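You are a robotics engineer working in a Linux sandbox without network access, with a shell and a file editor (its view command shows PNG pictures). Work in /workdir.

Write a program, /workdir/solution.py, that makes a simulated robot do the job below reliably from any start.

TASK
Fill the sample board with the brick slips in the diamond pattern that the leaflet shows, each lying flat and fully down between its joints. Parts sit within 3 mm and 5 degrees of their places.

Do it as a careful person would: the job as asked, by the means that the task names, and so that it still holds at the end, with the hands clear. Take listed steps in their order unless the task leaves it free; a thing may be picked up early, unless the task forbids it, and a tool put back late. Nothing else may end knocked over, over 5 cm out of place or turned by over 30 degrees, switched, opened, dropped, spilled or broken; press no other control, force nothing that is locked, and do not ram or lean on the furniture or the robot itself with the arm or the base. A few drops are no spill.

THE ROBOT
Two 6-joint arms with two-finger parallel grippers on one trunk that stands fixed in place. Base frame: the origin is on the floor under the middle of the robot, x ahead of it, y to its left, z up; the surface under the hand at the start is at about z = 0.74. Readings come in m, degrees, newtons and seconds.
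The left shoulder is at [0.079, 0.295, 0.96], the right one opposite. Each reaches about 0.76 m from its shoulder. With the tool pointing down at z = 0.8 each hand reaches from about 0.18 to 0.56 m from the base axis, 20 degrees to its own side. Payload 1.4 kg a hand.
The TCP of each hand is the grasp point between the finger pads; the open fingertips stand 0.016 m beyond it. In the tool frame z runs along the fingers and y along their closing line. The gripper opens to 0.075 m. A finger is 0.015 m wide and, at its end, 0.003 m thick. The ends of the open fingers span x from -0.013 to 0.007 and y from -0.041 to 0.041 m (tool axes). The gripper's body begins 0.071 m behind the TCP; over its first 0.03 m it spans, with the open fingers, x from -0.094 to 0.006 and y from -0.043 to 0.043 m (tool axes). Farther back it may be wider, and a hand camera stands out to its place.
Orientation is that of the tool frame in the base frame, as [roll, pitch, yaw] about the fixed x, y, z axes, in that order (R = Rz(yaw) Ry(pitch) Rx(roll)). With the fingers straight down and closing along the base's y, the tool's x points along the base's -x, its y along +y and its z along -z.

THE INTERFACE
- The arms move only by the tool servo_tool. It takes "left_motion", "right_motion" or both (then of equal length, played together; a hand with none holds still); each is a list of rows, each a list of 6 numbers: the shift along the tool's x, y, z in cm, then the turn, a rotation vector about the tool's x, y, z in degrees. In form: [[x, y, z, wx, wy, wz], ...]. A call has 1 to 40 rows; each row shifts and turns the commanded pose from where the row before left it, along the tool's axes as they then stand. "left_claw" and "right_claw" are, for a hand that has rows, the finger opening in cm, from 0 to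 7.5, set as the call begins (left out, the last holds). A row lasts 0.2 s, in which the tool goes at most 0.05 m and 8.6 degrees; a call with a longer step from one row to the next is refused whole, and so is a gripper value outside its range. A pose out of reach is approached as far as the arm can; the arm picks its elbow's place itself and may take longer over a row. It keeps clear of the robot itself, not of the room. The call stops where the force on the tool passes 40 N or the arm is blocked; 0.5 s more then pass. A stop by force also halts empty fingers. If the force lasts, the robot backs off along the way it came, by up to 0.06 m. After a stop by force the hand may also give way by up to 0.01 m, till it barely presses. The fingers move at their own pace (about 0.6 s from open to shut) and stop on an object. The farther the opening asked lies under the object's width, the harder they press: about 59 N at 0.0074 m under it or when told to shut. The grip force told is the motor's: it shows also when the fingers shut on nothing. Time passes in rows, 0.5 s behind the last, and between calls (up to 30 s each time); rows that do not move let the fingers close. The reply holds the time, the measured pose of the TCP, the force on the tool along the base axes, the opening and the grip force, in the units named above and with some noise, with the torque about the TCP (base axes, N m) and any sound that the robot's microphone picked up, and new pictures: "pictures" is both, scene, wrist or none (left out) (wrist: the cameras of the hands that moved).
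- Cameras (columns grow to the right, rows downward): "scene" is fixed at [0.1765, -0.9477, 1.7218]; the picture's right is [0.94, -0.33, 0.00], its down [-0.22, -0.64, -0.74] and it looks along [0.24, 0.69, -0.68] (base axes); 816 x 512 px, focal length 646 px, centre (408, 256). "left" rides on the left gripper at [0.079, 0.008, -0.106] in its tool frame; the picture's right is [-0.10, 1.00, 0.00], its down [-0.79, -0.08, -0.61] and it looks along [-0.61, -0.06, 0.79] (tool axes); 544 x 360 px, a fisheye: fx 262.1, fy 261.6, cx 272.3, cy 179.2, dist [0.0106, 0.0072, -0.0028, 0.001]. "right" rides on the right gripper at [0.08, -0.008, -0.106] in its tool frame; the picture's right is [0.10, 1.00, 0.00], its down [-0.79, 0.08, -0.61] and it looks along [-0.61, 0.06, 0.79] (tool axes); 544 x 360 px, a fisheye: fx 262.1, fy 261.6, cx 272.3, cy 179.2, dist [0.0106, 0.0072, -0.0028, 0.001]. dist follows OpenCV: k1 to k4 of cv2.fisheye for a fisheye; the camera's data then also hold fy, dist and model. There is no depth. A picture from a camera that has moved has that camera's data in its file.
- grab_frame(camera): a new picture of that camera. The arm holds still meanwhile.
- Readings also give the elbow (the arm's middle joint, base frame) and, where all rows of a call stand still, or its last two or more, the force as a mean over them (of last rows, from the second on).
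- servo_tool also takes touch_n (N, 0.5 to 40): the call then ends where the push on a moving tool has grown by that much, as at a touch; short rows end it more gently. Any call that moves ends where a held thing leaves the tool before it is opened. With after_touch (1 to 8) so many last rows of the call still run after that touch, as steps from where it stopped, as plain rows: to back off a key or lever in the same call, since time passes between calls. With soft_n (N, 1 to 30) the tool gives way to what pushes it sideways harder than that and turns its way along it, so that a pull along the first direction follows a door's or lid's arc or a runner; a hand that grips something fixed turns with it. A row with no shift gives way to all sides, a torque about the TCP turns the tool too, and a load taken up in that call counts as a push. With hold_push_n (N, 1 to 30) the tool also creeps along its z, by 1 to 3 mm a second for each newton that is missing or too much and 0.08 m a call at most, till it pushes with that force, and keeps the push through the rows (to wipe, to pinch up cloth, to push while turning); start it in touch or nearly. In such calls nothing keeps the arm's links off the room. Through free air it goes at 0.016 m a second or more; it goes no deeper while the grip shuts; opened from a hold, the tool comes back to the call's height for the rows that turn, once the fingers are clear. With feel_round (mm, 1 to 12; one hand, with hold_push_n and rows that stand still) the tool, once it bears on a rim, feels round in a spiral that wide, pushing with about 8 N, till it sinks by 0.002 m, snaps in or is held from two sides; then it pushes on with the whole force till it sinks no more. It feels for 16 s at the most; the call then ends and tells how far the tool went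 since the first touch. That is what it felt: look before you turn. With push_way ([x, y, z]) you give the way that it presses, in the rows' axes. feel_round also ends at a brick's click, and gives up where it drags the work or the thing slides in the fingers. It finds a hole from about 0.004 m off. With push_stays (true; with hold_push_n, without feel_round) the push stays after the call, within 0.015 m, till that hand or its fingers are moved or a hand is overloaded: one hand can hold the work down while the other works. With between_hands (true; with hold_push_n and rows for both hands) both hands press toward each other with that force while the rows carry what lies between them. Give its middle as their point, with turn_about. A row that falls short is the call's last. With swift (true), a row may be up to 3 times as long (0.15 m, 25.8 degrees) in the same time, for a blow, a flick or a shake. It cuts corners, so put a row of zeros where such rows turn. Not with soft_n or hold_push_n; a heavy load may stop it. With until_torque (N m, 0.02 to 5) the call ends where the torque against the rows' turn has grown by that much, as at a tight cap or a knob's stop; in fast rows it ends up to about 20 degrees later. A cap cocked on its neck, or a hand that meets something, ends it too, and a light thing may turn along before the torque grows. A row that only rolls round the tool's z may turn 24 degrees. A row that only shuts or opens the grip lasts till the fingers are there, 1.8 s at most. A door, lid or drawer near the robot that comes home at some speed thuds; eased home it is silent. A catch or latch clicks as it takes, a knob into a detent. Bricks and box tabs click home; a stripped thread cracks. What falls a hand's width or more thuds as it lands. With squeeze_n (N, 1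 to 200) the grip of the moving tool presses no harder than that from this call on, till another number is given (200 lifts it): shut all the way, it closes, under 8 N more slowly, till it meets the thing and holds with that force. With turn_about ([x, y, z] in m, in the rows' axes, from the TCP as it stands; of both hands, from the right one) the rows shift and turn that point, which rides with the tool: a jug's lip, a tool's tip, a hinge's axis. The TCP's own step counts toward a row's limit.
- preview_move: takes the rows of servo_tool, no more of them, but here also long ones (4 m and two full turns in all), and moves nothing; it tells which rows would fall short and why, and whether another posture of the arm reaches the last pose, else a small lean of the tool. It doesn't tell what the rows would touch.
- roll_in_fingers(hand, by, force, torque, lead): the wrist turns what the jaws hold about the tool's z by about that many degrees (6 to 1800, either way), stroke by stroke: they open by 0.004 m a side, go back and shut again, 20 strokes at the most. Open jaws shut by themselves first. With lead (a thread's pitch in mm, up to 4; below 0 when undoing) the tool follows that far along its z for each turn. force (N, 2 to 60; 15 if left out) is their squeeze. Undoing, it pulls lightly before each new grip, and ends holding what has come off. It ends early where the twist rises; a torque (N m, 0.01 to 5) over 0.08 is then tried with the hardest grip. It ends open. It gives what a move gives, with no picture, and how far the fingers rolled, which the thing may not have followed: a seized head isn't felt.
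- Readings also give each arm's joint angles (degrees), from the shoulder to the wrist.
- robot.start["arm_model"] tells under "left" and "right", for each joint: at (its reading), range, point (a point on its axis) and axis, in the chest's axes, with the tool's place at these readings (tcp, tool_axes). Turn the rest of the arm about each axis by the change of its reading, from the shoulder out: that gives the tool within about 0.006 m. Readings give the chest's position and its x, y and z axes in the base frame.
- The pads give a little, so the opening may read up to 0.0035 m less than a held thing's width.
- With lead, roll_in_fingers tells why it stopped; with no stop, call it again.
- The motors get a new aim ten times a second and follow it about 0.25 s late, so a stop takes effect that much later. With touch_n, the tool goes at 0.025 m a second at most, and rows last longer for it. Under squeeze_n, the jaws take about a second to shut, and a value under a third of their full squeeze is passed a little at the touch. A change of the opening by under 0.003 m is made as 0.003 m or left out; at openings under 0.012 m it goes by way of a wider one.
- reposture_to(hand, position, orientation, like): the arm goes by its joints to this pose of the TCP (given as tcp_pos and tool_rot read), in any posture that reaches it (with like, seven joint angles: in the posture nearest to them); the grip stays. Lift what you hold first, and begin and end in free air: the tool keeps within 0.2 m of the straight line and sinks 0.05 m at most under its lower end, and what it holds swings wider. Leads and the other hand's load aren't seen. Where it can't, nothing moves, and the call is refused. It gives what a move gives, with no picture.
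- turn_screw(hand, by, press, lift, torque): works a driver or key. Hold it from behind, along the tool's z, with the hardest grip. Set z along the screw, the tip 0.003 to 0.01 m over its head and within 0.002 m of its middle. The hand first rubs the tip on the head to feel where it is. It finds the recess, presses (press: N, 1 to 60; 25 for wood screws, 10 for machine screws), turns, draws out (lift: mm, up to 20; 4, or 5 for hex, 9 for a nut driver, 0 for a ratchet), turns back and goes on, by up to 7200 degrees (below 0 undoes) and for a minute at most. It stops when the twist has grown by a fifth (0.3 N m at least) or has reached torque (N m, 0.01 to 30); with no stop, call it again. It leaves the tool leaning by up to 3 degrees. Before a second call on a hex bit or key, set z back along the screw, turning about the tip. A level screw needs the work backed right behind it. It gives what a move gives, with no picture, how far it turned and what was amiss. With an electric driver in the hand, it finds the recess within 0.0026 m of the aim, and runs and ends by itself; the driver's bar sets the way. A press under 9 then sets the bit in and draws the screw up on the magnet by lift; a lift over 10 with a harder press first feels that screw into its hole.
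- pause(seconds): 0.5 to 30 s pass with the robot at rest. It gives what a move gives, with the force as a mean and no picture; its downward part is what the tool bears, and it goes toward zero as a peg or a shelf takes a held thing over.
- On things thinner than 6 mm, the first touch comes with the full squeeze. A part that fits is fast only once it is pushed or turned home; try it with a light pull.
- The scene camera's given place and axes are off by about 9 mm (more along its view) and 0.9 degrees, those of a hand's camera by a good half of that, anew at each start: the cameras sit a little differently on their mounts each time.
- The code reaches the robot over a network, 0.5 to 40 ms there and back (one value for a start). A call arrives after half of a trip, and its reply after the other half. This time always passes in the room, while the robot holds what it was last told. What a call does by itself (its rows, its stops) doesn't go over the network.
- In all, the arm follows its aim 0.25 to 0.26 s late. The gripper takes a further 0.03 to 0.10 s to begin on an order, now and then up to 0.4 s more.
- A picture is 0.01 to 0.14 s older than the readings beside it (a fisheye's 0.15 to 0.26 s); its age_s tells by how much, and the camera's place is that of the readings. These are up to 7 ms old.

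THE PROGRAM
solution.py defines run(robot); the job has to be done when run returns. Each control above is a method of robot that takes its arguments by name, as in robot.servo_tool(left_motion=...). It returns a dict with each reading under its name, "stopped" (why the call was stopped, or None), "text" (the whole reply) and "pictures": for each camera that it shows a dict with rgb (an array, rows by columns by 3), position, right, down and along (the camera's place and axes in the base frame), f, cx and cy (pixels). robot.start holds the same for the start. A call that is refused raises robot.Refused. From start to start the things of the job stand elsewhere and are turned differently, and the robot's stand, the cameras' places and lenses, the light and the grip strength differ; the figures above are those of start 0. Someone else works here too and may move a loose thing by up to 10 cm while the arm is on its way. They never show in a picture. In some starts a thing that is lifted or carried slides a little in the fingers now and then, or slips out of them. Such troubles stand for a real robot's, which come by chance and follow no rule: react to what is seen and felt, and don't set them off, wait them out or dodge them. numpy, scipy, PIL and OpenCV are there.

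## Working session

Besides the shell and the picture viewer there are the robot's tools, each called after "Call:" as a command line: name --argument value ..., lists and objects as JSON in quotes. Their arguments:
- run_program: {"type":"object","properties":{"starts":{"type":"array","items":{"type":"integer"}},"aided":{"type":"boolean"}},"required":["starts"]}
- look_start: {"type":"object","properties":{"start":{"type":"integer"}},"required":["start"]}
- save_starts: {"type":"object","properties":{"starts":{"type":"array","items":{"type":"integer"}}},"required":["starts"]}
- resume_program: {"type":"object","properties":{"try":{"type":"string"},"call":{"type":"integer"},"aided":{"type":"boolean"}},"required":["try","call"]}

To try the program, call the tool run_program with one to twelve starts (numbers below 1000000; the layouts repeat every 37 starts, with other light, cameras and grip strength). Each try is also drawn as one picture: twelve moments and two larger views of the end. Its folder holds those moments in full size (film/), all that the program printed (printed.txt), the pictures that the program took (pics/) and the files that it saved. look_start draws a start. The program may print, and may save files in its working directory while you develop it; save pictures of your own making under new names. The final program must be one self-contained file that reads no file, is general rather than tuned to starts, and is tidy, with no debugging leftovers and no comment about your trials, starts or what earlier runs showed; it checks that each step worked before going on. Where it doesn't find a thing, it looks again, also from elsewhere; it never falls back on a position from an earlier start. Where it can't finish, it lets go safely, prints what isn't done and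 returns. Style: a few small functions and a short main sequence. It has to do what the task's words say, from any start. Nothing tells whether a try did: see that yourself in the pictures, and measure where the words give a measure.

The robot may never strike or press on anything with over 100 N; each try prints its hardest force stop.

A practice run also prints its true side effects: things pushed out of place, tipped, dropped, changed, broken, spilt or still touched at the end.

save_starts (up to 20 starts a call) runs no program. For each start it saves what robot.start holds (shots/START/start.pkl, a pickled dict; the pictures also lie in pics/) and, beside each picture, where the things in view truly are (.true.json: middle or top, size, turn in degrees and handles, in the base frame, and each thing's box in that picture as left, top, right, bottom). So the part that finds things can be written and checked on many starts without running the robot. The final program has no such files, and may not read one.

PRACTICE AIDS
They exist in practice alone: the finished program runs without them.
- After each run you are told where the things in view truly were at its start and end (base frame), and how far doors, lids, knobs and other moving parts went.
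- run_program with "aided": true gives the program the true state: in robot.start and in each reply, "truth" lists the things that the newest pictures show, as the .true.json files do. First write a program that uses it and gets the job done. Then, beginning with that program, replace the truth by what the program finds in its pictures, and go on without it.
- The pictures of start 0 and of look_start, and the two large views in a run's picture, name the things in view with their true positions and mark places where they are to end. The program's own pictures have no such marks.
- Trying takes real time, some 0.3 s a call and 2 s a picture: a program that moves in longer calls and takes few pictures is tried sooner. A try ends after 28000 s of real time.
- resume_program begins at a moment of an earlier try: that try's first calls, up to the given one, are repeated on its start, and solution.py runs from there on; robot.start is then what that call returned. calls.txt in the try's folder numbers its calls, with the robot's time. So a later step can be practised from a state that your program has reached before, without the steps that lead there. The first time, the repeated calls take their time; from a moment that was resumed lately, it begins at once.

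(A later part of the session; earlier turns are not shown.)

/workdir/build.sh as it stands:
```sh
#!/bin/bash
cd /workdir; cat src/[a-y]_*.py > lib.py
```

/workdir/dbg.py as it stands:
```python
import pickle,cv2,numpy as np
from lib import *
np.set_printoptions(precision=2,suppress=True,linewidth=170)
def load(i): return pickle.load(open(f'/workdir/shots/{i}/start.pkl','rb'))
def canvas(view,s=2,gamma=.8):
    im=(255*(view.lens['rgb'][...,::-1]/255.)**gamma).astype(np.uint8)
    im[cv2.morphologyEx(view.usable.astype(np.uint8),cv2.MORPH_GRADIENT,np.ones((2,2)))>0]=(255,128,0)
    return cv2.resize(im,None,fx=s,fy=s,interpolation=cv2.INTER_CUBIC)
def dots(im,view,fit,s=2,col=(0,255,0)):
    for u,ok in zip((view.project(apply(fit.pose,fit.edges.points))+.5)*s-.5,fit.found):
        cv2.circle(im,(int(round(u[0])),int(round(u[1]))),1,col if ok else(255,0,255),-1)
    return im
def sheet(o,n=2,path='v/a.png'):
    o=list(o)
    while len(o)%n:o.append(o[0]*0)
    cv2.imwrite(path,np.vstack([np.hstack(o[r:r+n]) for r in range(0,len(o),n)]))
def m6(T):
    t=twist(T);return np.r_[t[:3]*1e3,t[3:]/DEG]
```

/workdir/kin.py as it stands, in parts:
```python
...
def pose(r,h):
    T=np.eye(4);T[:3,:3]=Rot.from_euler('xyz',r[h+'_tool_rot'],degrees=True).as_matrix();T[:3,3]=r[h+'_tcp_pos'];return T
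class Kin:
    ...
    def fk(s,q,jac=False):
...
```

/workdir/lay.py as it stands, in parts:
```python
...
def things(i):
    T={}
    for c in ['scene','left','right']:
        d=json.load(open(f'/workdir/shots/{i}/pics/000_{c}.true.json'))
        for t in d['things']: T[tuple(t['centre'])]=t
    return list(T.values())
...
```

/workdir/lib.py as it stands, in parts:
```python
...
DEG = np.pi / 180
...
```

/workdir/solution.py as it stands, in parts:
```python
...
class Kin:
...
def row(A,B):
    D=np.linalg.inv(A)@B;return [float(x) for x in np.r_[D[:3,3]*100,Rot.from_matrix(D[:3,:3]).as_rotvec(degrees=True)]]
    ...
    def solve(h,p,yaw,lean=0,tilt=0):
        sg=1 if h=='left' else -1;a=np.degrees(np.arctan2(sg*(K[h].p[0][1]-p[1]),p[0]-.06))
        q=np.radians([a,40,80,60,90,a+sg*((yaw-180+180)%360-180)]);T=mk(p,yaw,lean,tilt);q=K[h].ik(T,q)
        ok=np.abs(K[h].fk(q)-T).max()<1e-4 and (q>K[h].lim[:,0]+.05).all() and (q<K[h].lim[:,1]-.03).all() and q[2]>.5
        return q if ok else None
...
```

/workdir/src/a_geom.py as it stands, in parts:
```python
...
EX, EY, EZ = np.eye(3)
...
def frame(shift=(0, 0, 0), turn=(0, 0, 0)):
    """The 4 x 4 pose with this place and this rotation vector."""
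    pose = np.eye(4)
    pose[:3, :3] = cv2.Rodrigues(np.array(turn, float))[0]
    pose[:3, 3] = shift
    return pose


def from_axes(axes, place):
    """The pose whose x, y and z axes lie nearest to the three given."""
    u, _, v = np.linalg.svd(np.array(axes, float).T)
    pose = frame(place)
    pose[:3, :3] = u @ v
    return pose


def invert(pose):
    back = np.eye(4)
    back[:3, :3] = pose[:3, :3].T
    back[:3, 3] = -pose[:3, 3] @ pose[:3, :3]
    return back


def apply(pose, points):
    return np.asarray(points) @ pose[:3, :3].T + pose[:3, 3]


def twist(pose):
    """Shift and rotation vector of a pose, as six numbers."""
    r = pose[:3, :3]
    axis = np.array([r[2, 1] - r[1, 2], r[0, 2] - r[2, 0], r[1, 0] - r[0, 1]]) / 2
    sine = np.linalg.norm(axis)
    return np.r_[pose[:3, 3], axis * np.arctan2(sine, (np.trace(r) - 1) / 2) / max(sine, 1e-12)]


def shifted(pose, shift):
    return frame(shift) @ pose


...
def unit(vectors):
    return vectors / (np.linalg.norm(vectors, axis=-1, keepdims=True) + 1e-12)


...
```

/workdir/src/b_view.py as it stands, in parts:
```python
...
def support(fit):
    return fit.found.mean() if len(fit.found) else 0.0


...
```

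```bash
cd /workdir && cat an7.py && cat an8.py && cat an6.py && python3 -c "
import pickle
s=pickle.load(open('shots/0/start.pkl','rb'))
for k,v in s.items():
    if k!='pictures': print(k, str(v)[:900])
for c,p in s['pictures'].items(): print(c,{k:(v if k!='rgb' else v.shape) for k,v in p.items()})
"
```

```text
from bf import *
o=[]
for i,c in[(0,'right'),(2,'right'),(14,'right'),(14,'left'),(13,'left'),(8,'left'),(15,'right'),(6,'left')]:
    p=load(i)['pictures'][c];f=cv2.GaussianBlur(p['rgb'].astype(np.float32),(0,0),1)+4;l=np.log(f)
    a=l[...,0]-l[...,1];b=l[...,1]-l[...,2];v=f.max(2);m=v>np.percentile(v,60);a0,b0=np.median(a[m]),np.median(b[m]);print(i,c,a0,b0,np.median(v[m]))
    cm=lambda x:cv2.applyColorMap(np.clip(128+x*200,0,255).astype(np.uint8),cv2.COLORMAP_JET)
    o.append(np.hstack([p['rgb'][...,::-1],cm((b-b0)+.5*(a-a0))]))
cv2.imwrite('v/a.png',np.vstack([np.hstack(o[r*2:r*2+2]) for r in range(4)]))
from dbg import *
import bf,kin,time
_,dl=pickle.load(open('finger.pkl','rb'));PK=leaflet_pockets();OUT={};o=[]
for st,f in[(0,'runs/003_start0'),(10,'runs/004_start10'),(17,'runs/004_start17'),(19,'runs/004_start19')]:
  L=pickle.load(open(f+'/log.pkl','rb'));B={};t0=time.time()
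  for i,(n,k,r) in enumerate(L):
    for h,p in r['pictures'].items():
        if h=='scene' or n=='grab_frame' or r[h+'_grip_width']<.04:continue
        v=View(p);X=invert(kin.pose(L[0][2],h))@View(L[0][2]['pictures'][h]).read_pose;Tt=invert(X)@frame(dl[st,h][:3],dl[st,h][3:])
        v.cover([apply(Tt,s) for s in hand_solids(r[h+'_grip_width'])])
        if h not in B:B[h],_=bf.coarse(p,v.read_pose)
        ve=lambda T:in_sight(v,T,edges_of([pocket_edges(v,T,k) for k in PK]))
        F=align(v,invert(v.read_pose)@B[h],ve,[.008]*3+[2*DEG]*3);F=align(v,F.pose,ve,[.003]*3+[1*DEG]*3)
        if len(F.found)<100:continue
        if support(F)>.6:B[h]=v.read_pose@F.pose
        if st==17:print(st,i,h[0],m6(v.read_pose@F.pose),len(F.found),'%.2f'%support(F),np.sqrt(np.diag(F.cov))*([1e3]*3+[57]*3))
        if support(F)>.6:OUT.setdefault((st,h),[]).append((i,v.read_pose,F,X))
        if (st,i) in[(17,12),(17,38),(10,20),(0,9)]:o.append(dots(canvas(v),v,F))
  print(st,time.time()-t0,[len(OUT[st,h]) for h in B])
sheet(o);pickle.dump(OUT,open('cal.pkl','wb'))
from bf import *
from scipy.optimize import least_squares
import glob
V=[]
for i in range(20):
    s=load(i)
    for h in('left','right'):V.append(((i,h),s['pictures'][h],s[h+'_grip_width'],inv(pose(s,h))@camT(s['pictures'][h])))
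for i in(10,17,19):
    L=pickle.load(open(f'runs/004_start{i}/log.pkl','rb'))
    for n,k,r in L:
        for h in('left','right'):
            if h+'_claw' in k:V.append(((i,h),r['pictures'][h],r[h+'_grip_width'],inv(pose(r,h))@camT(r['pictures'][h])))
keys=sorted({v[0] for v in V})
ZO=np.array([.014,.008,0,-.01,-.02,-.035,-.05]);ZB=np.array([.014,.005,-.01,-.025])
th0=np.r_[[.003,.005,.007,.0105,.014,.019,.022],[-.008,-.015,-.03,-.045],.005,.005,.0,.0,.005,.016,.0015]
def model(th,w):
    P=[];D=[];N=[];G=[]
    for sg in(-1,1):
        zs=np.linspace(.013,-.048,22);f=lambda z:np.stack([th[11]+(th[12]-th[11])*(.016-z)/.08,sg*(w/2+np.interp(-z,-ZO,th[:7])),z],-1)
        P+=list(f(zs));D+=list(f(zs-1e-3)-f(zs));N+=[[0,sg,0]]*22;G+=[0]*22
        zs=np.linspace(.012,-.024,14);f=lambda z:np.stack([np.interp(-z,-ZB,th[7:11]),sg*(w/2+th[13]+th[14]*(.016-z)/.04),z],-1)
        P+=list(f(zs));D+=list(f(zs-1e-3)-f(zs));N+=[[0,-sg,0]]*14;G+=[1]*14
        P.append([th[15],sg*(w/2+th[17]),th[16]]);D.append([0,1e-3,0]);N.append([1,0,1]);G.append(2)
    return np.array(P),np.array(D),np.array(N,float),np.array(G)
def meas(p,T,P,D,N,G,w):
    g=gaussian_filter(p['rgb'].astype(float).max(2),.6)
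    uv=projc(p,ap(T,P));t=projc(p,ap(T,P+D*.1))-uv;t/=np.linalg.norm(t,axis=1)[:,None]
    n=np.stack([-t[:,1],t[:,0]],1);n*=np.sign(((projc(p,ap(T,P+N*1e-4))-uv)*n).sum(1))[:,None]
    s=np.arange(-w-1,w+1.01,.5);q=uv[:,None]+n[:,None]*s[None,:,None];pr=map_coordinates(g,[q[...,1],q[...,0]],order=1)
    d=(pr[:,2:]-pr[:,:-2]);k=np.argmax(d[:,1:-1],1)+1;i=np.arange(len(k));a,b,c=d[i,k-1],d[i,k],d[i,k+1]
    off=s[k+1]+.5*np.clip(.5*(a-c)/np.minimum(a-2*b+c,-1e-6),-1,1)
    return uv+n*off[:,None],n,(b>10)&(b>=a)&(b>=c)&(pr[i,np.maximum(k-5,0)]<85)
th=th0.copy();dl={k:np.zeros(6) for k in keys}
for k in keys:   # coarse start
    _,p,w,X=[v for v in V if v[0]==k][0];P,D,N,G=model(th,w);g=gaussian_filter(np.minimum(p['rgb'].max(2),110).astype(float),1.5);best=[]
    for d in np.mgrid[-8:9:1,-8:9:1,-6:7:2].reshape(3,-1).T*1e-3:
        T=inv(X)@delta(np.r_[d,0,0,0]);a=projc(p,ap(T,P+N*.001));b=projc(p,ap(T,P-N*.001))
        best.append(((map_coordinates(g,a.T[::-1],order=1)-map_coordinates(g,b.T[::-1],order=1))*(1+8*(G==2))).sum())
    dl[k][:3]=(np.mgrid[-8:9:1,-8:9:1,-6:7:2].reshape(3,-1).T*1e-3)[np.argmax(best)]
for W in(4,3,2,2,2):
    M=[]
    for k,p,w,X in V:
        P,D,N,G=model(th,w);q,n,ok=meas(p,inv(X)@delta(dl[k]),P,D,N,G,W)
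        if w<.04:ok&=(G==0)|((G==2)&(w>.02))
        M.append((q,n,ok))
    def res(th,d):
        o=[]
        for (k,p,w,X),(q,n,ok) in zip(V,M):
            P,D,N,G=model(th,w);o.append((((projc(p,ap(inv(X)@delta(d[keys.index(k)]),P))-q)*n).sum(1)*(1+(G==2)))[ok])
        return o
    for it in range(3):
        d=np.array([dl[k] for k in keys]);r0=res(th,d);r=np.concatenate(r0);nk=len(keys);Jm=np.zeros((len(r),len(th)+6*nk))
        for j in range(len(th)):Jm[:,j]=(np.concatenate(res(th+np.eye(len(th))[j]*1e-6,d))-r)/1e-6
        own=np.concatenate([[keys.index(v[0])]*len(a) for v,a in zip(V,r0)]).astype(int)
        for j in range(6):Jm[np.arange(len(r)),len(th)+6*own+j]=(np.concatenate(res(th,d+np.eye(6)[j]*1e-6))-r)/1e-6
        wt=1/(1+(r/.5)**2)/.5**2;sig=np.r_[np.full(len(th),.005),np.tile([.003]*3+[.006]*3,nk)];sig[16]=.0002;sig[13]=.0005;x0=np.r_[th-th0,d.ravel()]
        x=np.linalg.solve(Jm.T@(Jm*wt[:,None])+np.diag(1/sig**2),-Jm.T@(r*wt)-x0/sig**2);th=th+x[:len(th)]
        for j,k in enumerate(keys):dl[k]=dl[k]+x[len(th)+6*j:][:6]
    print(np.median(abs(r)),len(r),th*1e3)
d=np.array([dl[k] for k in keys]);d[:,:3]*=1e3;d[:,3:]*=57.3;print(d[:8]);print(d.mean(0),d.std(0),abs(d).max(0))
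o=[]
for j in(0,9,27,41):
    k,p,w,X=V[j];o.append(draw(p,inv(X)@delta(dl[k]),model(th,w)[0],3)[390:1000,200:1400])
cv2.imwrite('v/a.png',cv2.resize(np.vstack([np.hstack(o[:2]),np.hstack(o[2:])]),None,fx=.8,fy=.8,interpolation=cv2.INTER_AREA))
pickle.dump((th,dl),open('finger.pkl','wb'))
stopped None
text t: 0.0
left_tcp_pos: [0.325, 0.2225, 0.9932]
left_tool_rot: [-179.7, -0.2, 180.0]
left_ft_force: [0.3, -0.7, -0.1]
left_ft_torque: [0.0, -0.01, 0.01]
left_grip_width: 0.0749
left_grip_force: 0.0
left_joint angles: [13.9, 10.3, 0.0, 90.4, 79.5, 89.7, 13.9]
left_elbow: [0.1252, 0.2841, 1.22]
right_tcp_pos: [0.2823, -0.4364, 0.9578]
right_tool_rot: [-179.6, -0.3, 179.9]
right_ft_force: [-0.5, 0.0, -0.3]
right_ft_torque: [-0.04, 0.0, 0.01]
right_grip_width: 0.0749
right_grip_force: 0.0
right_joint angles: [-26.9, 6.2, 0.0, 103.1, 70.7, 90.5, -26.8]
right_elbow: [0.103, -0.3221, 1.2219]
chest position: [-0.0001, 0.0001, 0.9601]
chest axes: [[1.0, 0.0, 0.0], [0.0, 1.0, 0.0], [0.0, 0.0, 1.0]]
t 0.0
left_tcp_pos [0.325, 0.2225, 0.9932]
left_tool_rot [-179.7, -0.2, 180.0]
left_ft_force [0.3, -0.7, -0.1]
left_ft_torque [0.0, -0.01, 0.01]
left_grip_width 0.0749
left_grip_force 0.0
left_joint angles [13.9, 10.3, 0.0, 90.4, 79.5, 89.7, 13.9]
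left_elbow [0.1252, 0.2841, 1.22]
right_tcp_pos [0.2823, -0.4364, 0.9578]
right_tool_rot [-179.6, -0.3, 179.9]
right_ft_force [-0.5, 0.0, -0.3]
right_ft_torque [-0.04, 0.0, 0.01]
right_grip_width 0.0749
right_grip_force 0.0
right_joint angles [-26.9, 6.2, 0.0, 103.1, 70.7, 90.5, -26.8]
right_elbow [0.103, -0.3221, 1.2219]
chest position [-0.0001, 0.0001, 0.9601]
chest axes [[1.0, 0.0, 0.0], [0.0, 1.0, 0.0], [0.0, 0.0, 1.0]]
arm_model {'left': {'at': [13.95, 10.3, 0.0, 90.36, 79.49, 89.68, 13.9], 'range': [[-148.0, 173.0], [-88.0, 118.0], [0.0, 0.0], [2.0, 175.0], [-88.0, 88.0], [2.0, 178.0], [-118.0, 118.0]], 'point': [[0.06, 0.3, -0.0409], [0.0794, 0.2952, 0.0], [0.0794, 0.2952, 0.0], [0.1252, 0.2838, 0.2597], [0.3697, 0.2231, 0.2734], [0.4078, 0.2136, 0.1993], [0.3694, 0.223, 0.1641]], 'axis': [[0.0, 0.0, -1.0], [0.2411, 0.9705, 0.0], [0.0, 0.0, 0.0], [0.2411, 0.9705, 0.0], [0.2411, 0.9705, 0.0], [0.9705, -0.2411, -0.0026], [0.0039, 0.0048, 1.0]], 'slides': [False, False, False, False, False, False, False], 'tcp': [0.3248, 0.2224, 0.0333], 'tool_axes': [[-1.0, 0.0008, 0.0039], [0.0008, 1.0, -0.0048], [-0.0039, -0.0048, -1.0]]}, 'right': {'at': [-26.88, 6.2, 0.0, 103.1, 70.75, 90.46, -26.77], 'range': [[-148.0, 173.0], [-88.0, 118.0], [0.0, 0.0], [2.0, 175.0], [-88.0, 88.0], [2.0, 178.0], [-118.0, 118.0]], 'point': 
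scene {'position': array([ 0.1765, -0.9477,  1.7218]), 'right': array([ 0.9442, -0.3294,  0.    ]), 'down': array([-0.2232, -0.6397, -0.7355]), 'along': array([ 0.2423,  0.6945, -0.6775]), 'f': 646.0, 'cx': 408.0, 'cy': 256.0, 'age_s': 0.114, 'rgb': (512, 816, 3)}
right {'position': array([ 0.2035, -0.4436,  1.0653]), 'right': array([-0.0959,  0.9954, -0.0073]), 'down': array([0.7895, 0.0805, 0.6084]), 'along': array([ 0.6062,  0.0526, -0.7935]), 'f': 262.1, 'cx': 272.3, 'cy': 179.2, 'fy': 261.6, 'dist': array([ 0.0106,  0.0072, -0.0028,  0.001 ]), 'model': 'fisheye', 'age_s': 0.247, 'rgb': (360, 544, 3)}
left {'position': array([0.2459, 0.2304, 1.0993]), 'right': array([ 0.098 ,  0.9951, -0.0057]), 'down': array([ 0.7889, -0.0742,  0.61  ]), 'along': array([ 0.6066, -0.0643, -0.7924]), 'f': 262.1, 'cx': 272.3, 'cy': 179.2, 'fy': 261.6, 'dist': array([ 0.0106,  0.0072, -0.0028,  0.001 ]), 'model': 'fisheye', 'age_s': 0.176, 'rgb': (360, 544, 3)}
```

View /workdir/start0/pics/000_scene.png

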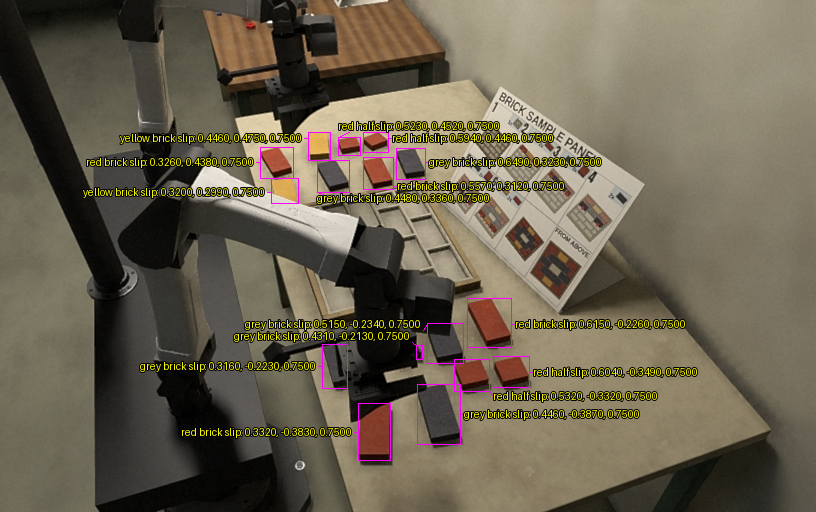

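View /workdir/start0/pics/000_left.png

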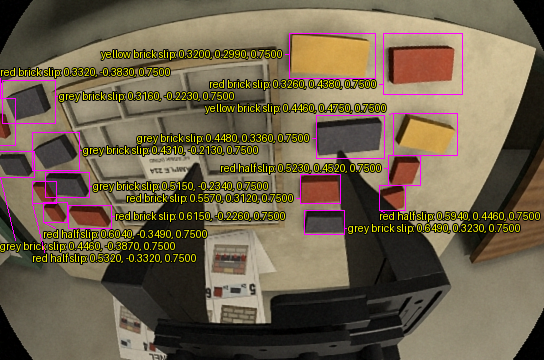

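```bash
cd /workdir && cat > an9.py <<'E'
from dbg import *
import kin
from scipy.optimize import least_squares
CAL=pickle.load(open('cal.pkl','rb'));_,dl=pickle.load(open('finger.pkl','rb'))
F={0:'runs/003_start0',10:'runs/004_start10',17:'runs/004_start17',19:'runs/004_start19'}
for (st,h),V in CAL.items():
    if st==0: continue
    L=pickle.load(open(F[st]+'/log.pkl','rb'));K=kin.Kin(L[0][2],h)
    Q={};prev=None;S={};sg=np.zeros(6)
    for i,(n,k,r) in enumerate(L):
        if h+'_joint angles' in r:
            q=np.radians(np.array(r[h+'_joint angles'])[kin.J])
            if prev is not None: sg=np.where(abs(q-prev)>.01,np.sign(q-prev),sg)
            Q[i]=q;S[i]=sg;prev=q
    V=[v for v in V if support(v[2])>.75]
    def res(x,mode,raw=False):
        o=[]
        for i,C,fit,X in V:
            T,Jm,A,P=K.fk(Q[i],True)
            tool=C@invert(X)
            # gravity torque proxies
            wrist=P[3];elb=P[2]
            g=np.array([0,0,-1.]);com=T[:3,3]-T[:3,2]*.13
            tq=np.array([A[j]@(np.cross(com-P[j],g)*1.0+(np.cross((elb+wrist)/2-P[j],g)*1.0 if j<3 else 0)+(np.cross((elb+P[1])/2-P[j],g)*1.2 if j<2 else 0)) for j in range(6)])
            dq=x[:6]+(x[6:12]*tq if 'g' in mode else 0)+(x[12:18]*S[i] if 'b' in mode else 0)+(x[30:36]*(Q[i]-K.q0) if 's' in mode else 0)
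            D=K.fk(Q[i]+dq)@invert(T)
            Xt=invert(invert(X)@frame(dl[st,h][:3],dl[st,h][3:]))
            cam=D@tool@Xt@frame(x[18:21],x[21:24])
            B=frame(x[24:27],x[27:30])
            e=twist(invert(cam)@B@invert(fit.pose))
            o.append(e)
        o=np.array(o)
        if raw:return o
        sig=np.r_[[3*DEG]*6,[.1]*6,[1*DEG]*6,[.002]*3,[.5*DEG]*3,[1,1,.003],[.1*DEG]*2,1,[.03]*6]
        x0=np.zeros(36);x0[26]=.762
        return np.r_[(o/([.0005]*3+[.15*DEG]*3)).ravel(),(x-x0)/sig]
    for mode in('','g','b','gb','gbs'):
        x=np.zeros(36);x[24:27]=(V[0][1]@V[0][2].pose)[:3,3]
        x=least_squares(res,x,args=(mode,),loss='soft_l1',x_scale=.01,max_nfev=15).x;o=res(x,mode,True)
        print(st,h,mode,len(V),'rms',o.std(0)*([1e3]*3+[57.3]*3))
        if mode in('gb','gbs'):print('   off',x[:6]/DEG,'g',x[6:12]/DEG,'b',x[12:18]/DEG,'\n   mount',x[18:21]*1e3,x[21:24]/DEG,'B',x[24:27]*1e3,x[27:30]/DEG,'s',x[30:]*100)
E
time python3 an9.py
```

```text
10 left  19 rms [1.2  4.22 2.5  1.8  0.5  0.36]
10 left g 19 rms [1.16 4.12 2.51 1.78 0.46 0.33]
10 left b 19 rms [1.5  1.47 2.84 0.71 0.33 0.24]
10 left gb 19 rms [1.49 1.45 2.82 0.68 0.32 0.24]
   off [-0.14  0.15  0.15  0.16 -1.63 -0.47] g [ 0.    0.13  0.04  0.    0.01 -0.  ] b [-0.05  0.15  0.06  0.01  0.06  0.03] 
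   mount [ 2.35  1.41 -2.47] [-0.38 -0.53  0.15] B [474.48  45.01 763.47] [ 1.21 -0.77  0.4 ] s [0. 0. 0. 0. 0. 0.]
10 left gbs 19 rms [1.33 1.49 2.8  0.9  0.33 0.31]
   off [-0.16  0.14  0.14  0.15 -1.48 -0.43] g [ 0.    0.12  0.04  0.    0.01 -0.  ] b [-0.04  0.15  0.04  0.01  0.07  0.03] 
   mount [ 2.64  1.1  -2.72] [-0.35 -0.5   0.11] B [474.65  45.57 763.61] [ 1.12 -0.72  0.37] s [-0.13  0.21 -0.09 -0.15  0.11  0.25]
10 right  10 rms [0.89 1.36 0.95 0.19 0.28 0.18]
10 right g 10 rms [0.87 1.37 0.91 0.18 0.27 0.17]
10 right b 10 rms [0.86 0.94 0.64 0.19 0.29 0.15]
10 right gb 10 rms [1.14 1.06 0.83 0.2  0.32 0.19]
   off [ 0.47  0.05  0.09  0.06  0.08 -1.03] g [ 0.    0.12  0.02 -0.    0.02  0.  ] b [-0.13 -0.05  0.03 -0.05  0.15 -0.25] 
   mount [-4.02  0.14 -2.16] [-0.34  0.72 -0.65] B [471.92  54.96 765.51] [ 0.28 -0.02 -0.76] s [0. 0. 0. 0. 0. 0.]
10 right gbs 10 rms [0.61 0.76 0.4  0.14 0.19 0.12]
   off [-0.07 -0.09  0.43 -0.11 -0.03 -1.57] g [-0.    0.    0.09 -0.    0.03 -0.  ] b [-0.12 -0.09 -0.06 -0.07  0.08 -0.07] 
   mount [-3.84 -0.37 -1.59] [-0.47  0.91 -0.89] B [471.98  52.12 763.15] [ 0.13  0.1  -0.15] s [ 0.19  0.41 -0.3   0.26 -0.29 -0.12]
17 left  21 rms [0.68 0.76 0.79 0.22 0.23 0.19]
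17 left g 21 rms [0.64 0.83 0.7  0.22 0.16 0.14]
17 left b 21 rms [0.63 0.79 0.6  0.22 0.19 0.17]
17 left gb 21 rms [0.64 0.73 0.54 0.21 0.17 0.13]
   off [ 0.06  0.19  1.06 -2.62  0.01 -1.7 ] g [-0.    0.05  0.07 10.89 12.85  1.16] b [-0.09  0.06  0.02  0.03 -0.01 -0.03] 
   mount [-0.05 -0.61 -2.61] [ 0.03 -0.18 -0.06] B [429.1   49.79 756.05] [-0.2   0.33  0.04] s [0. 0. 0. 0. 0. 0.]
17 left gbs 21 rms [0.69 0.83 0.61 0.22 0.18 0.14]
   off [-0.05  0.13  0.85 -2.61  0.01 -1.52] g [-0.   -0.19  0.61  0.51  0.16  0.04] b [-0.09  0.08  0.01 -0.02  0.02 -0.03] 
   mount [ 0.49 -0.45 -1.91] [-0.5  -0.31  0.08] B [429.65  50.49 758.75] [-0.26  0.22  0.13] s [ 0.09 -0.16 -0.4  -0.62 -1.47  0.05]
17 right  8 rms [1.48 1.82 2.05 0.22 0.56 0.31]
17 right g 8 rms [1.41 1.84 1.76 0.19 0.53 0.3 ]
17 right b 8 rms [1.64 1.56 2.01 0.24 0.68 0.4 ]
17 right gb 8 rms [2.54 2.47 1.9  0.36 1.04 0.73]
   off [0.13 1.17 0.86 1.19 0.25 0.  ] g [0.   0.84 0.32 0.02 0.01 0.  ] b [-0.19 -0.24  0.11 -0.13 -0.03 -0.05] 
   mount [ 2.64  1.94 -4.82] [-0.29 -0.68 -0.62] B [412.37  58.76 757.95] [ 0.82 -0.97 -0.24] s [0. 0. 0. 0. 0. 0.]
17 right gbs 8 rms [2.51 2.55 1.97 0.27 0.85 0.73]
   off [0.13 1.17 0.89 1.24 0.24 0.01] g [-0.    0.82  0.33  0.02  0.01  0.  ] b [-0.22 -0.27  0.11 -0.13 -0.03 -0.04] 
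   mount [ 2.29  1.85 -4.74] [-0.28 -0.71 -0.62] B [412.18  58.46 756.94] [ 0.83 -0.99 -0.24] s [-0.09  0.47 -0.05 -0.72  0.03  0.29]
19 right  22 rms [0.48 0.64 0.68 0.21 0.2  0.12]
19 right g 22 rms [0.48 0.69 0.67 0.21 0.18 0.12]
19 right b 22 rms [0.54 0.6  0.65 0.2  0.18 0.12]
19 right gb 22 rms [0.53 0.64 0.66 0.2  0.17 0.11]
   off [-0.29  0.12  0.53  1.25 -1.84  0.81] g [ 0.    0.43  0.26  0.46  0.1  -0.01] b [-0.03 -0.07 -0.05 -0.05 -0.04 -0.01] 
   mount [ 0.52  1.77 -3.8 ] [-0.37 -0.04  0.23] B [314.14  54.5  763.71] [0.06 0.14 0.08] s [0. 0. 0. 0. 0. 0.]
19 right gbs 22 rms [0.64 0.77 0.8  0.23 0.2  0.17]
   off [-0.34  0.39  0.52  0.78 -1.47  0.52] g [ 0.    0.17  0.15  0.01  0.01 -0.  ] b [-0.06 -0.08 -0.06 -0.05 -0.02 -0.02] 
   mount [ 0.82  1.81 -4.24] [-0.32 -0.13  0.5 ] B [317.22  54.87 763.42] [ 0.09 -0.44  0.18] s [ 0.09  0.04 -0.02 -0.28  0.23 -0.12]
19 left  18 rms [1.36 2.38 2.25 0.29 0.28 0.16]
19 left g 18 rms [1.22 2.31 2.3  0.29 0.23 0.17]
19 left b 18 rms [1.1  2.26 2.24 0.27 0.25 0.17]
19 left gb 18 rms [0.99 2.3  2.2  0.27 0.25 0.17]
   off [ 0.    0.4  -0.87 -1.03  0.1   3.22] g [ 0.    0.32 -0.3   0.07 -0.01 -0.  ] b [-0.04  0.    0.05 -0.1   0.04  0.02] 
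   mount [-8.04 -0.72 -1.47] [-0.17  1.62 -2.48] B [331.27  44.12 762.41] [-0.06  0.41 -0.31] s [0. 0. 0. 0. 0. 0.]
19 left gbs 18 rms [1.98 2.91 2.24 0.32 0.39 0.4 ]
   off [-0.77 -0.02 -0.55 -0.7  -0.07  2.27] g [ 0.    0.09 -0.19  0.04 -0.01 -0.  ] b [ 0.12 -0.05 -0.08 -0.15  0.04 -0.2 ] 
   mount [-7.13 -1.97 -1.89] [-0.2   1.28 -1.7 ] B [329.35  48.73 763.78] [-0.07  0.49 -1.13] s [ 0.2   0.3  -0.5  -0.14 -0.08 -0.69]
real	2m0.441s
user	2m0.238s
sys	0m0.172s
```

```bash
cd /workdir && cat > an9.py <<'E'
from dbg import *
import kin
CAL=pickle.load(open('cal.pkl','rb'));_,dl=pickle.load(open('finger.pkl','rb'))
F={0:'runs/003_start0',10:'runs/004_start10',17:'runs/004_start17',19:'runs/004_start19'}
def adj(T):
    R,p=T[:3,:3],T[:3,3];M=np.zeros((6,6));M[:3,:3]=M[3:,3:]=R;M[:3,3:]=np.cross(p,R.T).T;return M
for (st,h),V in CAL.items():
    L=pickle.load(open(F[st]+'/log.pkl','rb'));K=kin.Kin(L[0][2],h)
    Q={};prev=None;S={};sg=np.zeros(6)
    for i,(n,k,r) in enumerate(L):
        if h+'_joint angles' in r:
            q=np.radians(np.array(r[h+'_joint angles'])[kin.J])
            if prev is not None: sg=np.where(abs(q-prev)>.01,np.sign(q-prev),sg)
            Q[i]=q;S[i]=sg;prev=q
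    V=[v for v in V if support(v[2])>.78]
    if len(V)<6:continue
    def lin(x):
        o=[];H=[]
        for i,C,fit,X in V:
            T,Jm,A,P=K.fk(Q[i],True);tool=C@invert(X);wrist=P[3];elb=P[2];g=np.array([0,0,-1.]);com=T[:3,3]-T[:3,2]*.13
            tq=np.array([A[j]@(np.cross(com-P[j],g)*1.0+(np.cross((elb+wrist)/2-P[j],g)*1.0 if j<3 else 0)+(np.cross((elb+P[1])/2-P[j],g)*1.2 if j<2 else 0)) for j in range(6)])
            dq=x[:6]+x[6:12]*tq+x[12:18]*S[i]+x[30:36]*(Q[i]-K.q0)
            T2,_,A,P=K.fk(Q[i]+dq,True);D=T2@invert(T)
            Xt=invert(invert(X)@frame(dl[st,h][:3],dl[st,h][3:]))
            cam=D@tool@Xt@frame(x[18:21],x[21:24]);B=frame(x[24:27],x[27:30])
            e=twist(invert(cam)@B@invert(fit.pose));Ai=adj(invert(cam));W=Ai@np.vstack([np.cross(P,A).T,A.T])
            Hb=-Ai@adj(frame(x[24:27]))
            H.append(np.hstack([W,W*tq,W*S[i],np.eye(6),Hb,W*(Q[i]-K.q0)]));o.append(e)
        return np.array(o),np.array(H)
    for mode in('','g','b','gb','gs','gbs'):
        x=np.zeros(36);x[24:27]=(V[0][1]@V[0][2].pose)[:3,3];x0=np.zeros(36);x0[26]=.762
        sig=np.r_[[3*DEG]*6,[.1 if 'g' in mode else 1e-9]*6,[1*DEG if 'b' in mode else 1e-9]*6,[.002]*3,[.5*DEG]*3,[1,1,.01],[.3*DEG]*2,1,[.03 if 's' in mode else 1e-9]*6]
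        n=np.array([.0005]*3+[.15*DEG]*3)
        for it in range(7):
            o,H=lin(x);w=1/(1+((o/n)**2).mean(1)/4) if it>1 else np.ones(len(o));W=(w[:,None]/n**2).ravel();Hh=H.reshape(-1,36)
            x+=np.linalg.solve(Hh.T@(Hh*W[:,None])+np.diag(sig**-2),Hh.T@(W*o.ravel())-(x-x0)/sig**2)
        print(st,h,mode,len(V),'mad',1.48*np.median(abs(o),0)*([1e3]*3+[57.3]*3),'max',abs(o).max(0)*([1e3]*3+[57.3]*3))
        if mode in('','gb'):print('   off',x[:6]/DEG,'g',x[6:12]/DEG,'b',x[12:18]/DEG,'\n   mount',x[18:21]*1e3,x[21:24]/DEG,'B',x[24:27]*1e3,x[27:30]/DEG)
E
time python3 an9.py
```

```text
0 left  11 mad [1.08 1.79 1.32 0.08 0.09 0.3 ] max [1.93 4.5  2.98 0.43 0.61 0.39]
   off [ 0.02 -0.18 -0.57 -0.67  0.66  2.07] g [ 0.  0. -0. -0.  0.  0.] b [-0. -0.  0. -0.  0. -0.] 
   mount [ 0.48  0.54 -0.59] [-0.08  1.1   0.7 ] B [485.93  49.66 765.73] [-0.07  0.02 -0.26]
0 left g 11 mad [0.58 1.74 0.78 0.07 0.08 0.26] max [1.97 4.48 2.6  0.4  0.6  0.46]
0 left b 11 mad [0.66 1.55 0.98 0.09 0.1  0.18] max [1.89 2.01 1.64 0.24 0.43 0.22]
0 left gb 11 mad [0.56 1.36 0.86 0.11 0.12 0.13] max [1.86 1.66 1.47 0.17 0.33 0.18]
   off [ 0.02 -0.39 -1.46 -1.51  1.01  2.4 ] g [ 0.    0.69  4.44 -0.38  1.35  0.47] b [-0.21 -0.33 -0.1  -0.15  0.   -0.13] 
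   mount [ 0.19  0.56 -0.23] [-0.36  0.85  0.53] B [485.58  50.36 762.4 ] [-0.09  0.15  0.11]
0 left gs 11 mad [0.68 1.5  0.98 0.16 0.07 0.23] max [1.65 3.13 1.66 0.5  0.57 0.4 ]
0 left gbs 11 mad [0.59 0.82 0.63 0.11 0.12 0.13] max [1.69 1.67 1.41 0.18 0.29 0.2 ]
10 left  19 mad [0.3  0.48 0.8  0.16 0.21 0.13] max [1.64 2.52 1.32 0.41 0.56 0.32]
   off [ 0.02 -0.56  1.32  0.13 -3.92 -2.21] g [0. 0. 0. 0. 0. 0.] b [-0.  0.  0. -0.  0.  0.] 
   mount [ 0.69  1.12 -2.82] [-0.46 -0.05 -0.09] B [463.87  39.02 765.94] [-0.16  0.06 -1.08]
10 left g 19 mad [0.38 0.56 0.49 0.18 0.17 0.11] max [1.34 2.22 1.35 0.38 0.36 0.31]
10 left b 19 mad [0.6  0.53 0.43 0.15 0.12 0.16] max [1.36 1.44 0.96 0.42 0.45 0.32]
10 left gb 19 mad [0.63 0.42 0.43 0.12 0.12 0.1 ] max [1.2  1.15 1.37 0.39 0.28 0.27]
   off [ 0.02 -1.49  1.2   0.81 -3.88 -2.29] g [ 0.    1.18 -1.31  8.2   3.92  3.17] b [-0.11 -0.04  0.02 -0.01 -0.    0.  ] 
   mount [ 0.63  0.62 -2.68] [-0.27 -0.12 -0.14] B [464.36  39.39 767.61] [-0.09  0.11 -1.11]
10 left gs 19 mad [0.47 0.61 0.54 0.13 0.19 0.1 ] max [1.07 2.16 1.29 0.39 0.34 0.19]
10 left gbs 19 mad [0.54 0.56 0.44 0.12 0.1  0.07] max [0.95 1.14 1.24 0.37 0.27 0.21]
10 right  10 mad [0.53 0.8  1.38 0.12 0.1  0.2 ] max [0.71 1.54 1.3  0.15 0.56 0.23]
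   off [ 0.02 -0.16  1.24 -0.48 -0.48 -3.4 ] g [0. 0. 0. 0. 0. 0.] b [-0. -0. -0. -0.  0.  0.] 
   mount [-0.32  0.47 -2.64] [-0.5   0.24  0.13] B [468.9   53.16 763.72] [0.48 0.42 0.24]
10 right g 10 mad [0.55 0.7  1.08 0.09 0.11 0.18] max [0.93 1.6  1.31 0.16 0.37 0.21]
10 right b 10 mad [0.4  0.39 0.38 0.11 0.1  0.1 ] max [0.78 0.73 0.83 0.13 0.52 0.28]
10 right gb 10 mad [0.38 0.42 0.39 0.09 0.07 0.06] max [0.9  0.71 0.99 0.12 0.32 0.23]
   off [ 0.02 -1.75  2.    0.19 -0.36 -3.48] g [ 0.    1.44 -2.79  4.57  1.56  0.22] b [-0.12 -0.1  -0.08 -0.05  0.05 -0.05] 
   mount [ 0.03  0.75 -2.63] [-0.42  0.28  0.09] B [468.35  52.29 767.47] [0.35 0.39 0.39]
10 right gs 10 mad [0.29 0.92 1.02 0.05 0.16 0.12] max [1.18 1.33 1.38 0.14 0.27 0.23]
10 right gbs 10 mad [0.22 0.17 0.3  0.07 0.08 0.06] max [0.86 0.87 0.68 0.13 0.2  0.15]
17 left  21 mad [0.39 0.54 0.67 0.12 0.15 0.19] max [2.2  1.96 1.63 0.6  0.65 0.45]
   off [ 0.02  0.42  1.36 -2.96 -0.12 -1.83] g [0. 0. 0. 0. 0. 0.] b [-0.  0. -0.  0. -0. -0.] 
   mount [ 0.07 -0.32 -1.98] [-0.51 -0.14 -0.07] B [428.28  49.56 754.71] [-0.29  0.46 -0.01]
17 left g 21 mad [0.41 0.53 0.78 0.13 0.13 0.11] max [2.41 2.27 1.45 0.5  0.56 0.31]
17 left b 21 mad [0.29 0.57 0.63 0.16 0.09 0.17] max [2.29 1.91 1.55 0.54 0.6  0.39]
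17 left gb 21 mad [0.46 0.44 0.47 0.14 0.11 0.1 ] max [2.38 1.81 1.4  0.43 0.68 0.46]
   off [ 0.02  0.8   0.76 -2.88 -0.1  -1.75] g [ 0.   -0.28  1.26  8.42 11.17  2.13] b [-0.09  0.05  0.01  0.04 -0.04 -0.04] 
   mount [-0.07 -0.77 -2.31] [-0.08 -0.16 -0.05] B [428.46  49.75 752.96] [-0.22  0.57  0.05]
17 left gs 21 mad [0.45 0.54 0.61 0.1  0.11 0.15] max [2.25 1.77 1.46 0.37 0.57 0.44]
17 left gbs 21 mad [0.44 0.42 0.48 0.14 0.09 0.14] max [2.36 1.78 1.5  0.39 0.61 0.4 ]
17 right  8 mad [0.83 1.04 0.89 0.07 0.17 0.28] max [2.25 1.59 3.49 0.31 1.02 0.28]
   off [ 0.02  0.08  0.44  6.81 -0.22  0.74] g [ 0.  0.  0.  0.  0. -0.] b [-0. -0.  0.  0. -0. -0.] 
   mount [ 0.48 -0.64 -1.61] [-0.47  0.04 -0.01] B [399.47  50.41 766.36] [ 0.1   0.18 -0.58]
17 right g 8 mad [0.6  0.69 1.24 0.12 0.15 0.15] max [2.32 1.68 2.64 0.29 0.69 0.28]
17 right b 8 mad [0.62 0.27 0.43 0.14 0.14 0.13] max [2.28 0.68 2.84 0.26 0.89 0.38]
17 right gb 8 mad [0.46 0.15 0.55 0.14 0.15 0.13] max [2.14 0.77 2.42 0.23 0.77 0.32]
   off [ 0.02 -0.57 -0.    7.32 -0.07  0.85] g [0.   0.83 0.03 5.17 2.89 0.24] b [-0.14 -0.03  0.04  0.05 -0.08  0.01] 
   mount [ 0.18 -0.65 -2.42] [-0.37 -0.01  0.01] B [399.59  49.97 767.96] [-0.13  0.21 -0.69]
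17 right gs 8 mad [0.47 0.64 0.83 0.16 0.1  0.17] max [1.5  1.39 2.49 0.25 0.63 0.23]
17 right gbs 8 mad [0.59 0.22 0.47 0.17 0.13 0.13] max [1.99 0.68 2.14 0.22 0.59 0.22]
19 right  22 mad [0.35 0.77 0.72 0.2  0.25 0.11] max [1.02 1.23 1.32 0.43 0.35 0.25]
   off [ 0.01  0.48  0.58  1.35 -2.04  1.05] g [0. 0. 0. 0. 0. 0.] b [-0. -0.  0. -0. -0.  0.] 
   mount [-0.12  1.9  -4.12] [-0.43  0.07  0.08] B [311.49  56.25 764.17] [0.14 0.31 0.37]
19 right g 22 mad [0.41 0.86 0.68 0.09 0.17 0.07] max [0.98 1.45 1.17 0.43 0.24 0.24]
19 right b 22 mad [0.47 0.66 0.66 0.14 0.25 0.1 ] max [1.28 1.13 1.12 0.41 0.3  0.26]
19 right gb 22 mad [0.42 0.5  0.66 0.13 0.13 0.1 ] max [1.12 1.37 1.39 0.44 0.27 0.26]
   off [ 0.01 -0.18  0.68  1.68 -2.08  1.05] g [ 0.    0.67 -0.68  9.95  9.17 -0.4 ] b [-0.03 -0.05  0.    0.01 -0.02  0.01] 
   mount [ 0.11  1.41 -4.2 ] [-0.01  0.1   0.07] B [311.04  56.17 764.7 ] [0.12 0.36 0.39]
19 right gs 22 mad [0.39 0.81 0.55 0.1  0.19 0.06] max [0.99 1.42 1.22 0.4  0.23 0.28]
19 right gbs 22 mad [0.5  0.6  0.58 0.12 0.1  0.06] max [1.03 1.48 1.29 0.45 0.23 0.37]
19 left  17 mad [0.45 0.77 0.88 0.17 0.13 0.17] max [1.58 1.46 1.65 0.61 0.33 0.42]
   off [ 0.01  1.19  0.11 -2.28  0.12  6.4 ] g [ 0. -0.  0.  0. -0.  0.] b [-0. -0. -0. -0.  0. -0.] 
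   mount [-0.47 -0.48 -1.56] [-0.25 -0.07 -0.19] B [328.99  45.23 754.98] [ 0.18  0.65 -0.08]
19 left g 17 mad [0.35 0.74 0.77 0.09 0.15 0.13] max [1.62 1.48 1.97 0.61 0.27 0.41]
19 left b 17 mad [0.35 0.81 0.79 0.14 0.14 0.17] max [1.74 1.37 1.75 0.61 0.35 0.38]
19 left gb 17 mad [0.33 0.75 0.5  0.13 0.15 0.13] max [1.92 1.25 1.93 0.63 0.31 0.34]
   off [ 0.01  1.65 -0.12 -2.19  0.08  6.38] g [ 0.   -0.39  0.09  6.77  4.24  4.63] b [-0.08 -0.04 -0.04  0.03  0.01 -0.04] 
   mount [-0.49 -0.55 -2.16] [-0.08 -0.06 -0.18] B [329.66  44.72 754.59] [ 0.15  0.7  -0.08]
19 left gs 17 mad [0.21 0.61 0.71 0.06 0.13 0.16] max [2.01 1.48 1.96 0.58 0.28 0.45]
19 left gbs 17 mad [0.31 0.71 0.57 0.06 0.11 0.13] max [2.13 1.53 1.91 0.59 0.32 0.37]
real	0m5.863s
user	0m5.696s
sys	0m0.248s
```

```bash
cd /workdir && python3 - <<'E'
s=open('src/a_geom.py').read()
s=s.replace('''def shifted(pose''','''def adjoint(pose):
    """The matrix that carries a twist from the pose's own axes into those that it is given in."""
    carry = np.kron(np.eye(2), pose[:3, :3])
    carry[:3, 3:] = np.cross(pose[:3, 3], pose[:3, :3].T).T
    return carry


def shifted(pose''')
open('src/a_geom.py','w').write(s)
E
cat > src/d_chain.py <<'E'


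# ---------------------------------------------------------------- the arms

JOINTS = [0, 1, 3, 4, 5, 6]


class Chain:
    """An arm's kinematics as its readings have it."""

    def __init__(self, start, side):
        model = start["arm_model"][side]
        chest = from_axes(start["chest axes"], start["chest position"])
        self.zero = np.radians(model["at"])[JOINTS]
        self.limits = np.radians(model["range"])[JOINTS].T
        self.points = apply(chest, model["point"])[JOINTS]
        self.axes = unit(np.array(model["axis"])[JOINTS] @ chest[:3, :3].T)
        self.home = chest @ from_axes(model["tool_axes"], model["tcp"])
        self.spins = np.zeros((6, 4, 4))
        self.spins[:, :3, :3] = np.cross(np.eye(3), self.axes[:, None])
        self.spins[:, :3, 3] = np.cross(self.points, self.axes)

    def links(self, joints):
        angles = (joints - self.zero)[:, None, None]
        turns = np.eye(4) + np.sin(angles) * self.spins + (1 - np.cos(angles)) * self.spins @ self.spins
        return np.array(list(itertools.accumulate(turns, np.matmul)))

    def tool(self, joints):
        return self.links(joints)[-1] @ self.home

    def jacobian(self, joints):
        """The tool's twist, in its own axes, for a turn of each joint."""
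        links = self.links(joints)
        links = invert(links[-1] @ self.home) @ links
        axes = np.einsum("nij,nj->ni", links[:, :3, :3], self.axes)
        points = np.einsum("nij,nj->ni", links[:, :3, :3], self.points) + links[:, :3, 3]
        return np.vstack([np.cross(points, axes).T, axes.T])

    def solve(self, pose, joints=None):
        """The joint angles, elbow up, that give this pose; None if there are none."""
        if joints is None:
            out = pose[:3, 3] - self.points[0]
            swing = np.arctan2(-out[1], out[0])
            joints = np.r_[swing, np.radians([40, 80, 50, 90]), swing + np.arctan2(-pose[1, 0], -pose[0, 0])]
        for _ in range(20):
            miss = twist(invert(self.tool(joints)) @ pose)
            if np.abs(miss).max() < 1e-6:
                return joints
            slopes = self.jacobian(joints)
            step = np.linalg.solve(slopes.T @ slopes + 1e-8 * np.eye(6), slopes.T @ miss)
            joints = joints + step * min(1, 0.4 / np.abs(step).max())
        return None

    def rows(self, start, end, step):
        """Rows for servo_tool that take the joints evenly from start to end, by at most `step` a row."""
        for count in itertools.count(1):
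            poses = [self.tool(joints) for joints in np.linspace(start, end, count + 1)]
            rows = np.array([twist(invert(a) @ b) for a, b in zip(poses, poses[1:])])
            if np.linalg.norm(rows[:, :3], axis=1).max() < step and np.linalg.norm(rows[:, 3:], axis=1).max() < 8.4 * DEG:
                return (rows * np.repeat([100, 1 / DEG], 3)).tolist()


def read_pose(reply, side):
    roll, pitch, yaw = np.radians(reply[side + "_tool_rot"])
    return frame(reply[side + "_tcp_pos"], EZ * yaw) @ frame(turn=EY * pitch) @ frame(turn=EX * roll)
E
mkdir -p exp && cat > exp/e1.py <<'E'

import pickle
def down(p,yaw,lean=0,tilt=0): return frame(p,EZ*yaw*DEG)@frame(turn=EX*(180+tilt)*DEG)@frame(turn=EY*lean*DEG)
def run(robot):
    LOG=[]
    for h,sg in(('left',1),('right',-1)):
        K=Chain(robot.start,h);st={'aim':K.zero.copy()}
        def go(q,tag,still=1,**k):
            r=robot.servo_tool(**{h+'_motion':K.rows(st['aim'],q,.04)+[[0]*6]*still},**k);st['aim']=q.copy()
            qr=K.solve(read_pose(r,h),np.radians(r[h+'_joint angles'])[JOINTS])
            LOG.append((h,tag,q.copy(),qr,r[h+'_ft_force'],r['t'],r['stopped'],r['text']));return r,qr
        go(K.solve(down([.3,sg*.35,.92],sg*90)),'park')
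        for p in([.3,sg*.3,.86],[.55,sg*.25,.86]):
            q0=K.solve(down(p,sg*90));go(q0,'base')
            for k in list(range(1,9))+list(range(7,-9,-1))+list(range(-7,9)):go(q0+k*.2*DEG,'ramp',0)
            for i in range(3):go(st['aim'],'wait',10)
            for k in(-3,3,-1,1):go(q0+k*DEG,'jump',0);go(st['aim'],'wait',3)
        if h=='left':
            # bare table beside the slips
            go(K.solve(down([.4,.58,.86],90)),'base',**{h+'_claw':0})
            for z in np.r_[np.arange(.79,.72,-.004),np.arange(.724,.79,.004)]:go(K.solve(down([.4,.58,z],90)),'press',2)
            go(K.solve(down([.4,.58,.82],90)),'up')
            go(K.solve(down([.4,.58,.72],90)),'touch',0,touch_n=6)
            go(st['aim'],'wait',3);go(st['aim'],'wait',3)
            go(K.solve(down([.4,.58,.80],90)),'up')
        go(K.solve(down([.3,sg*.42,.92],sg*90)),'park')
    pickle.dump(LOG,open('log.pkl','wb'))
E
./build.sh && cat lib.py exp/e1.py > solution.py && python3 - <<'E'
from dbg import *
import kin,time,lay
s=load(0);K=Chain(s,'left');K2=kin.Kin(s,'left');q=K.zero+.3
print(abs(K.tool(q)-K2.fk(q)).max());t=time.time();print(K.solve(K.tool(q))-q,time.time()-t)
print([t['centre'] for t in lay.things(3)])
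E
```

```text
7.468470286653428e-13
[-0. -0.  0. -0.  0. -0.] 0.0020503997802734375
[[0.556, -0.21, 0.75], [0.342, 0.458, 0.75], [0.252, -0.367, 0.75], [0.557, -0.355, 0.75], [0.337, 0.326, 0.75], [0.335, -0.2, 0.75], [0.585, 0.427, 0.75], [0.352, -0.37, 0.75], [0.427, -0.23, 0.75], [0.431, -0.365, 0.75], [0.577, 0.304, 0.75], [0.222, -0.215, 0.75], [0.481, 0.432, 0.75], [0.453, 0.328, 0.75], [0.238, 0.32, 0.75], [0.216, 0.445, 0.75]]
```

View /workdir/shots/3/pics/000_scene.png

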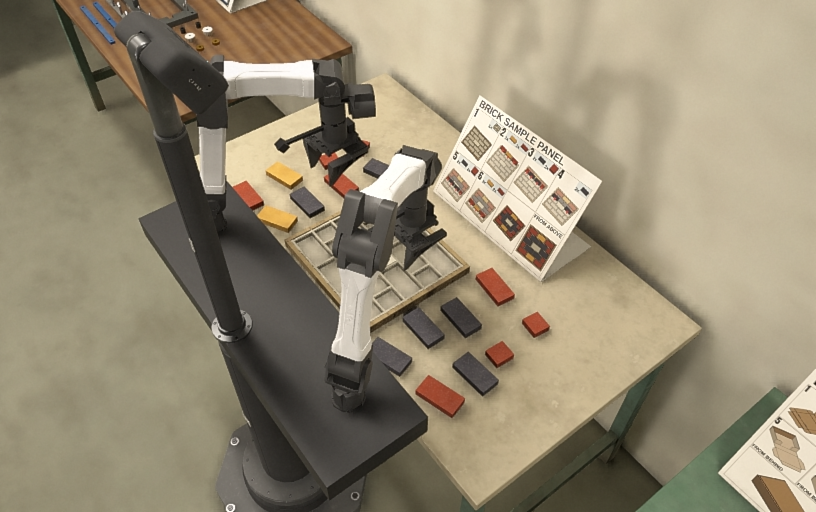

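```bash
cd /workdir && sed -i 's/\[.4,.58/[.43,.54/g' exp/e1.py && cat lib.py exp/e1.py > solution.py
```

```text
(no output)
```

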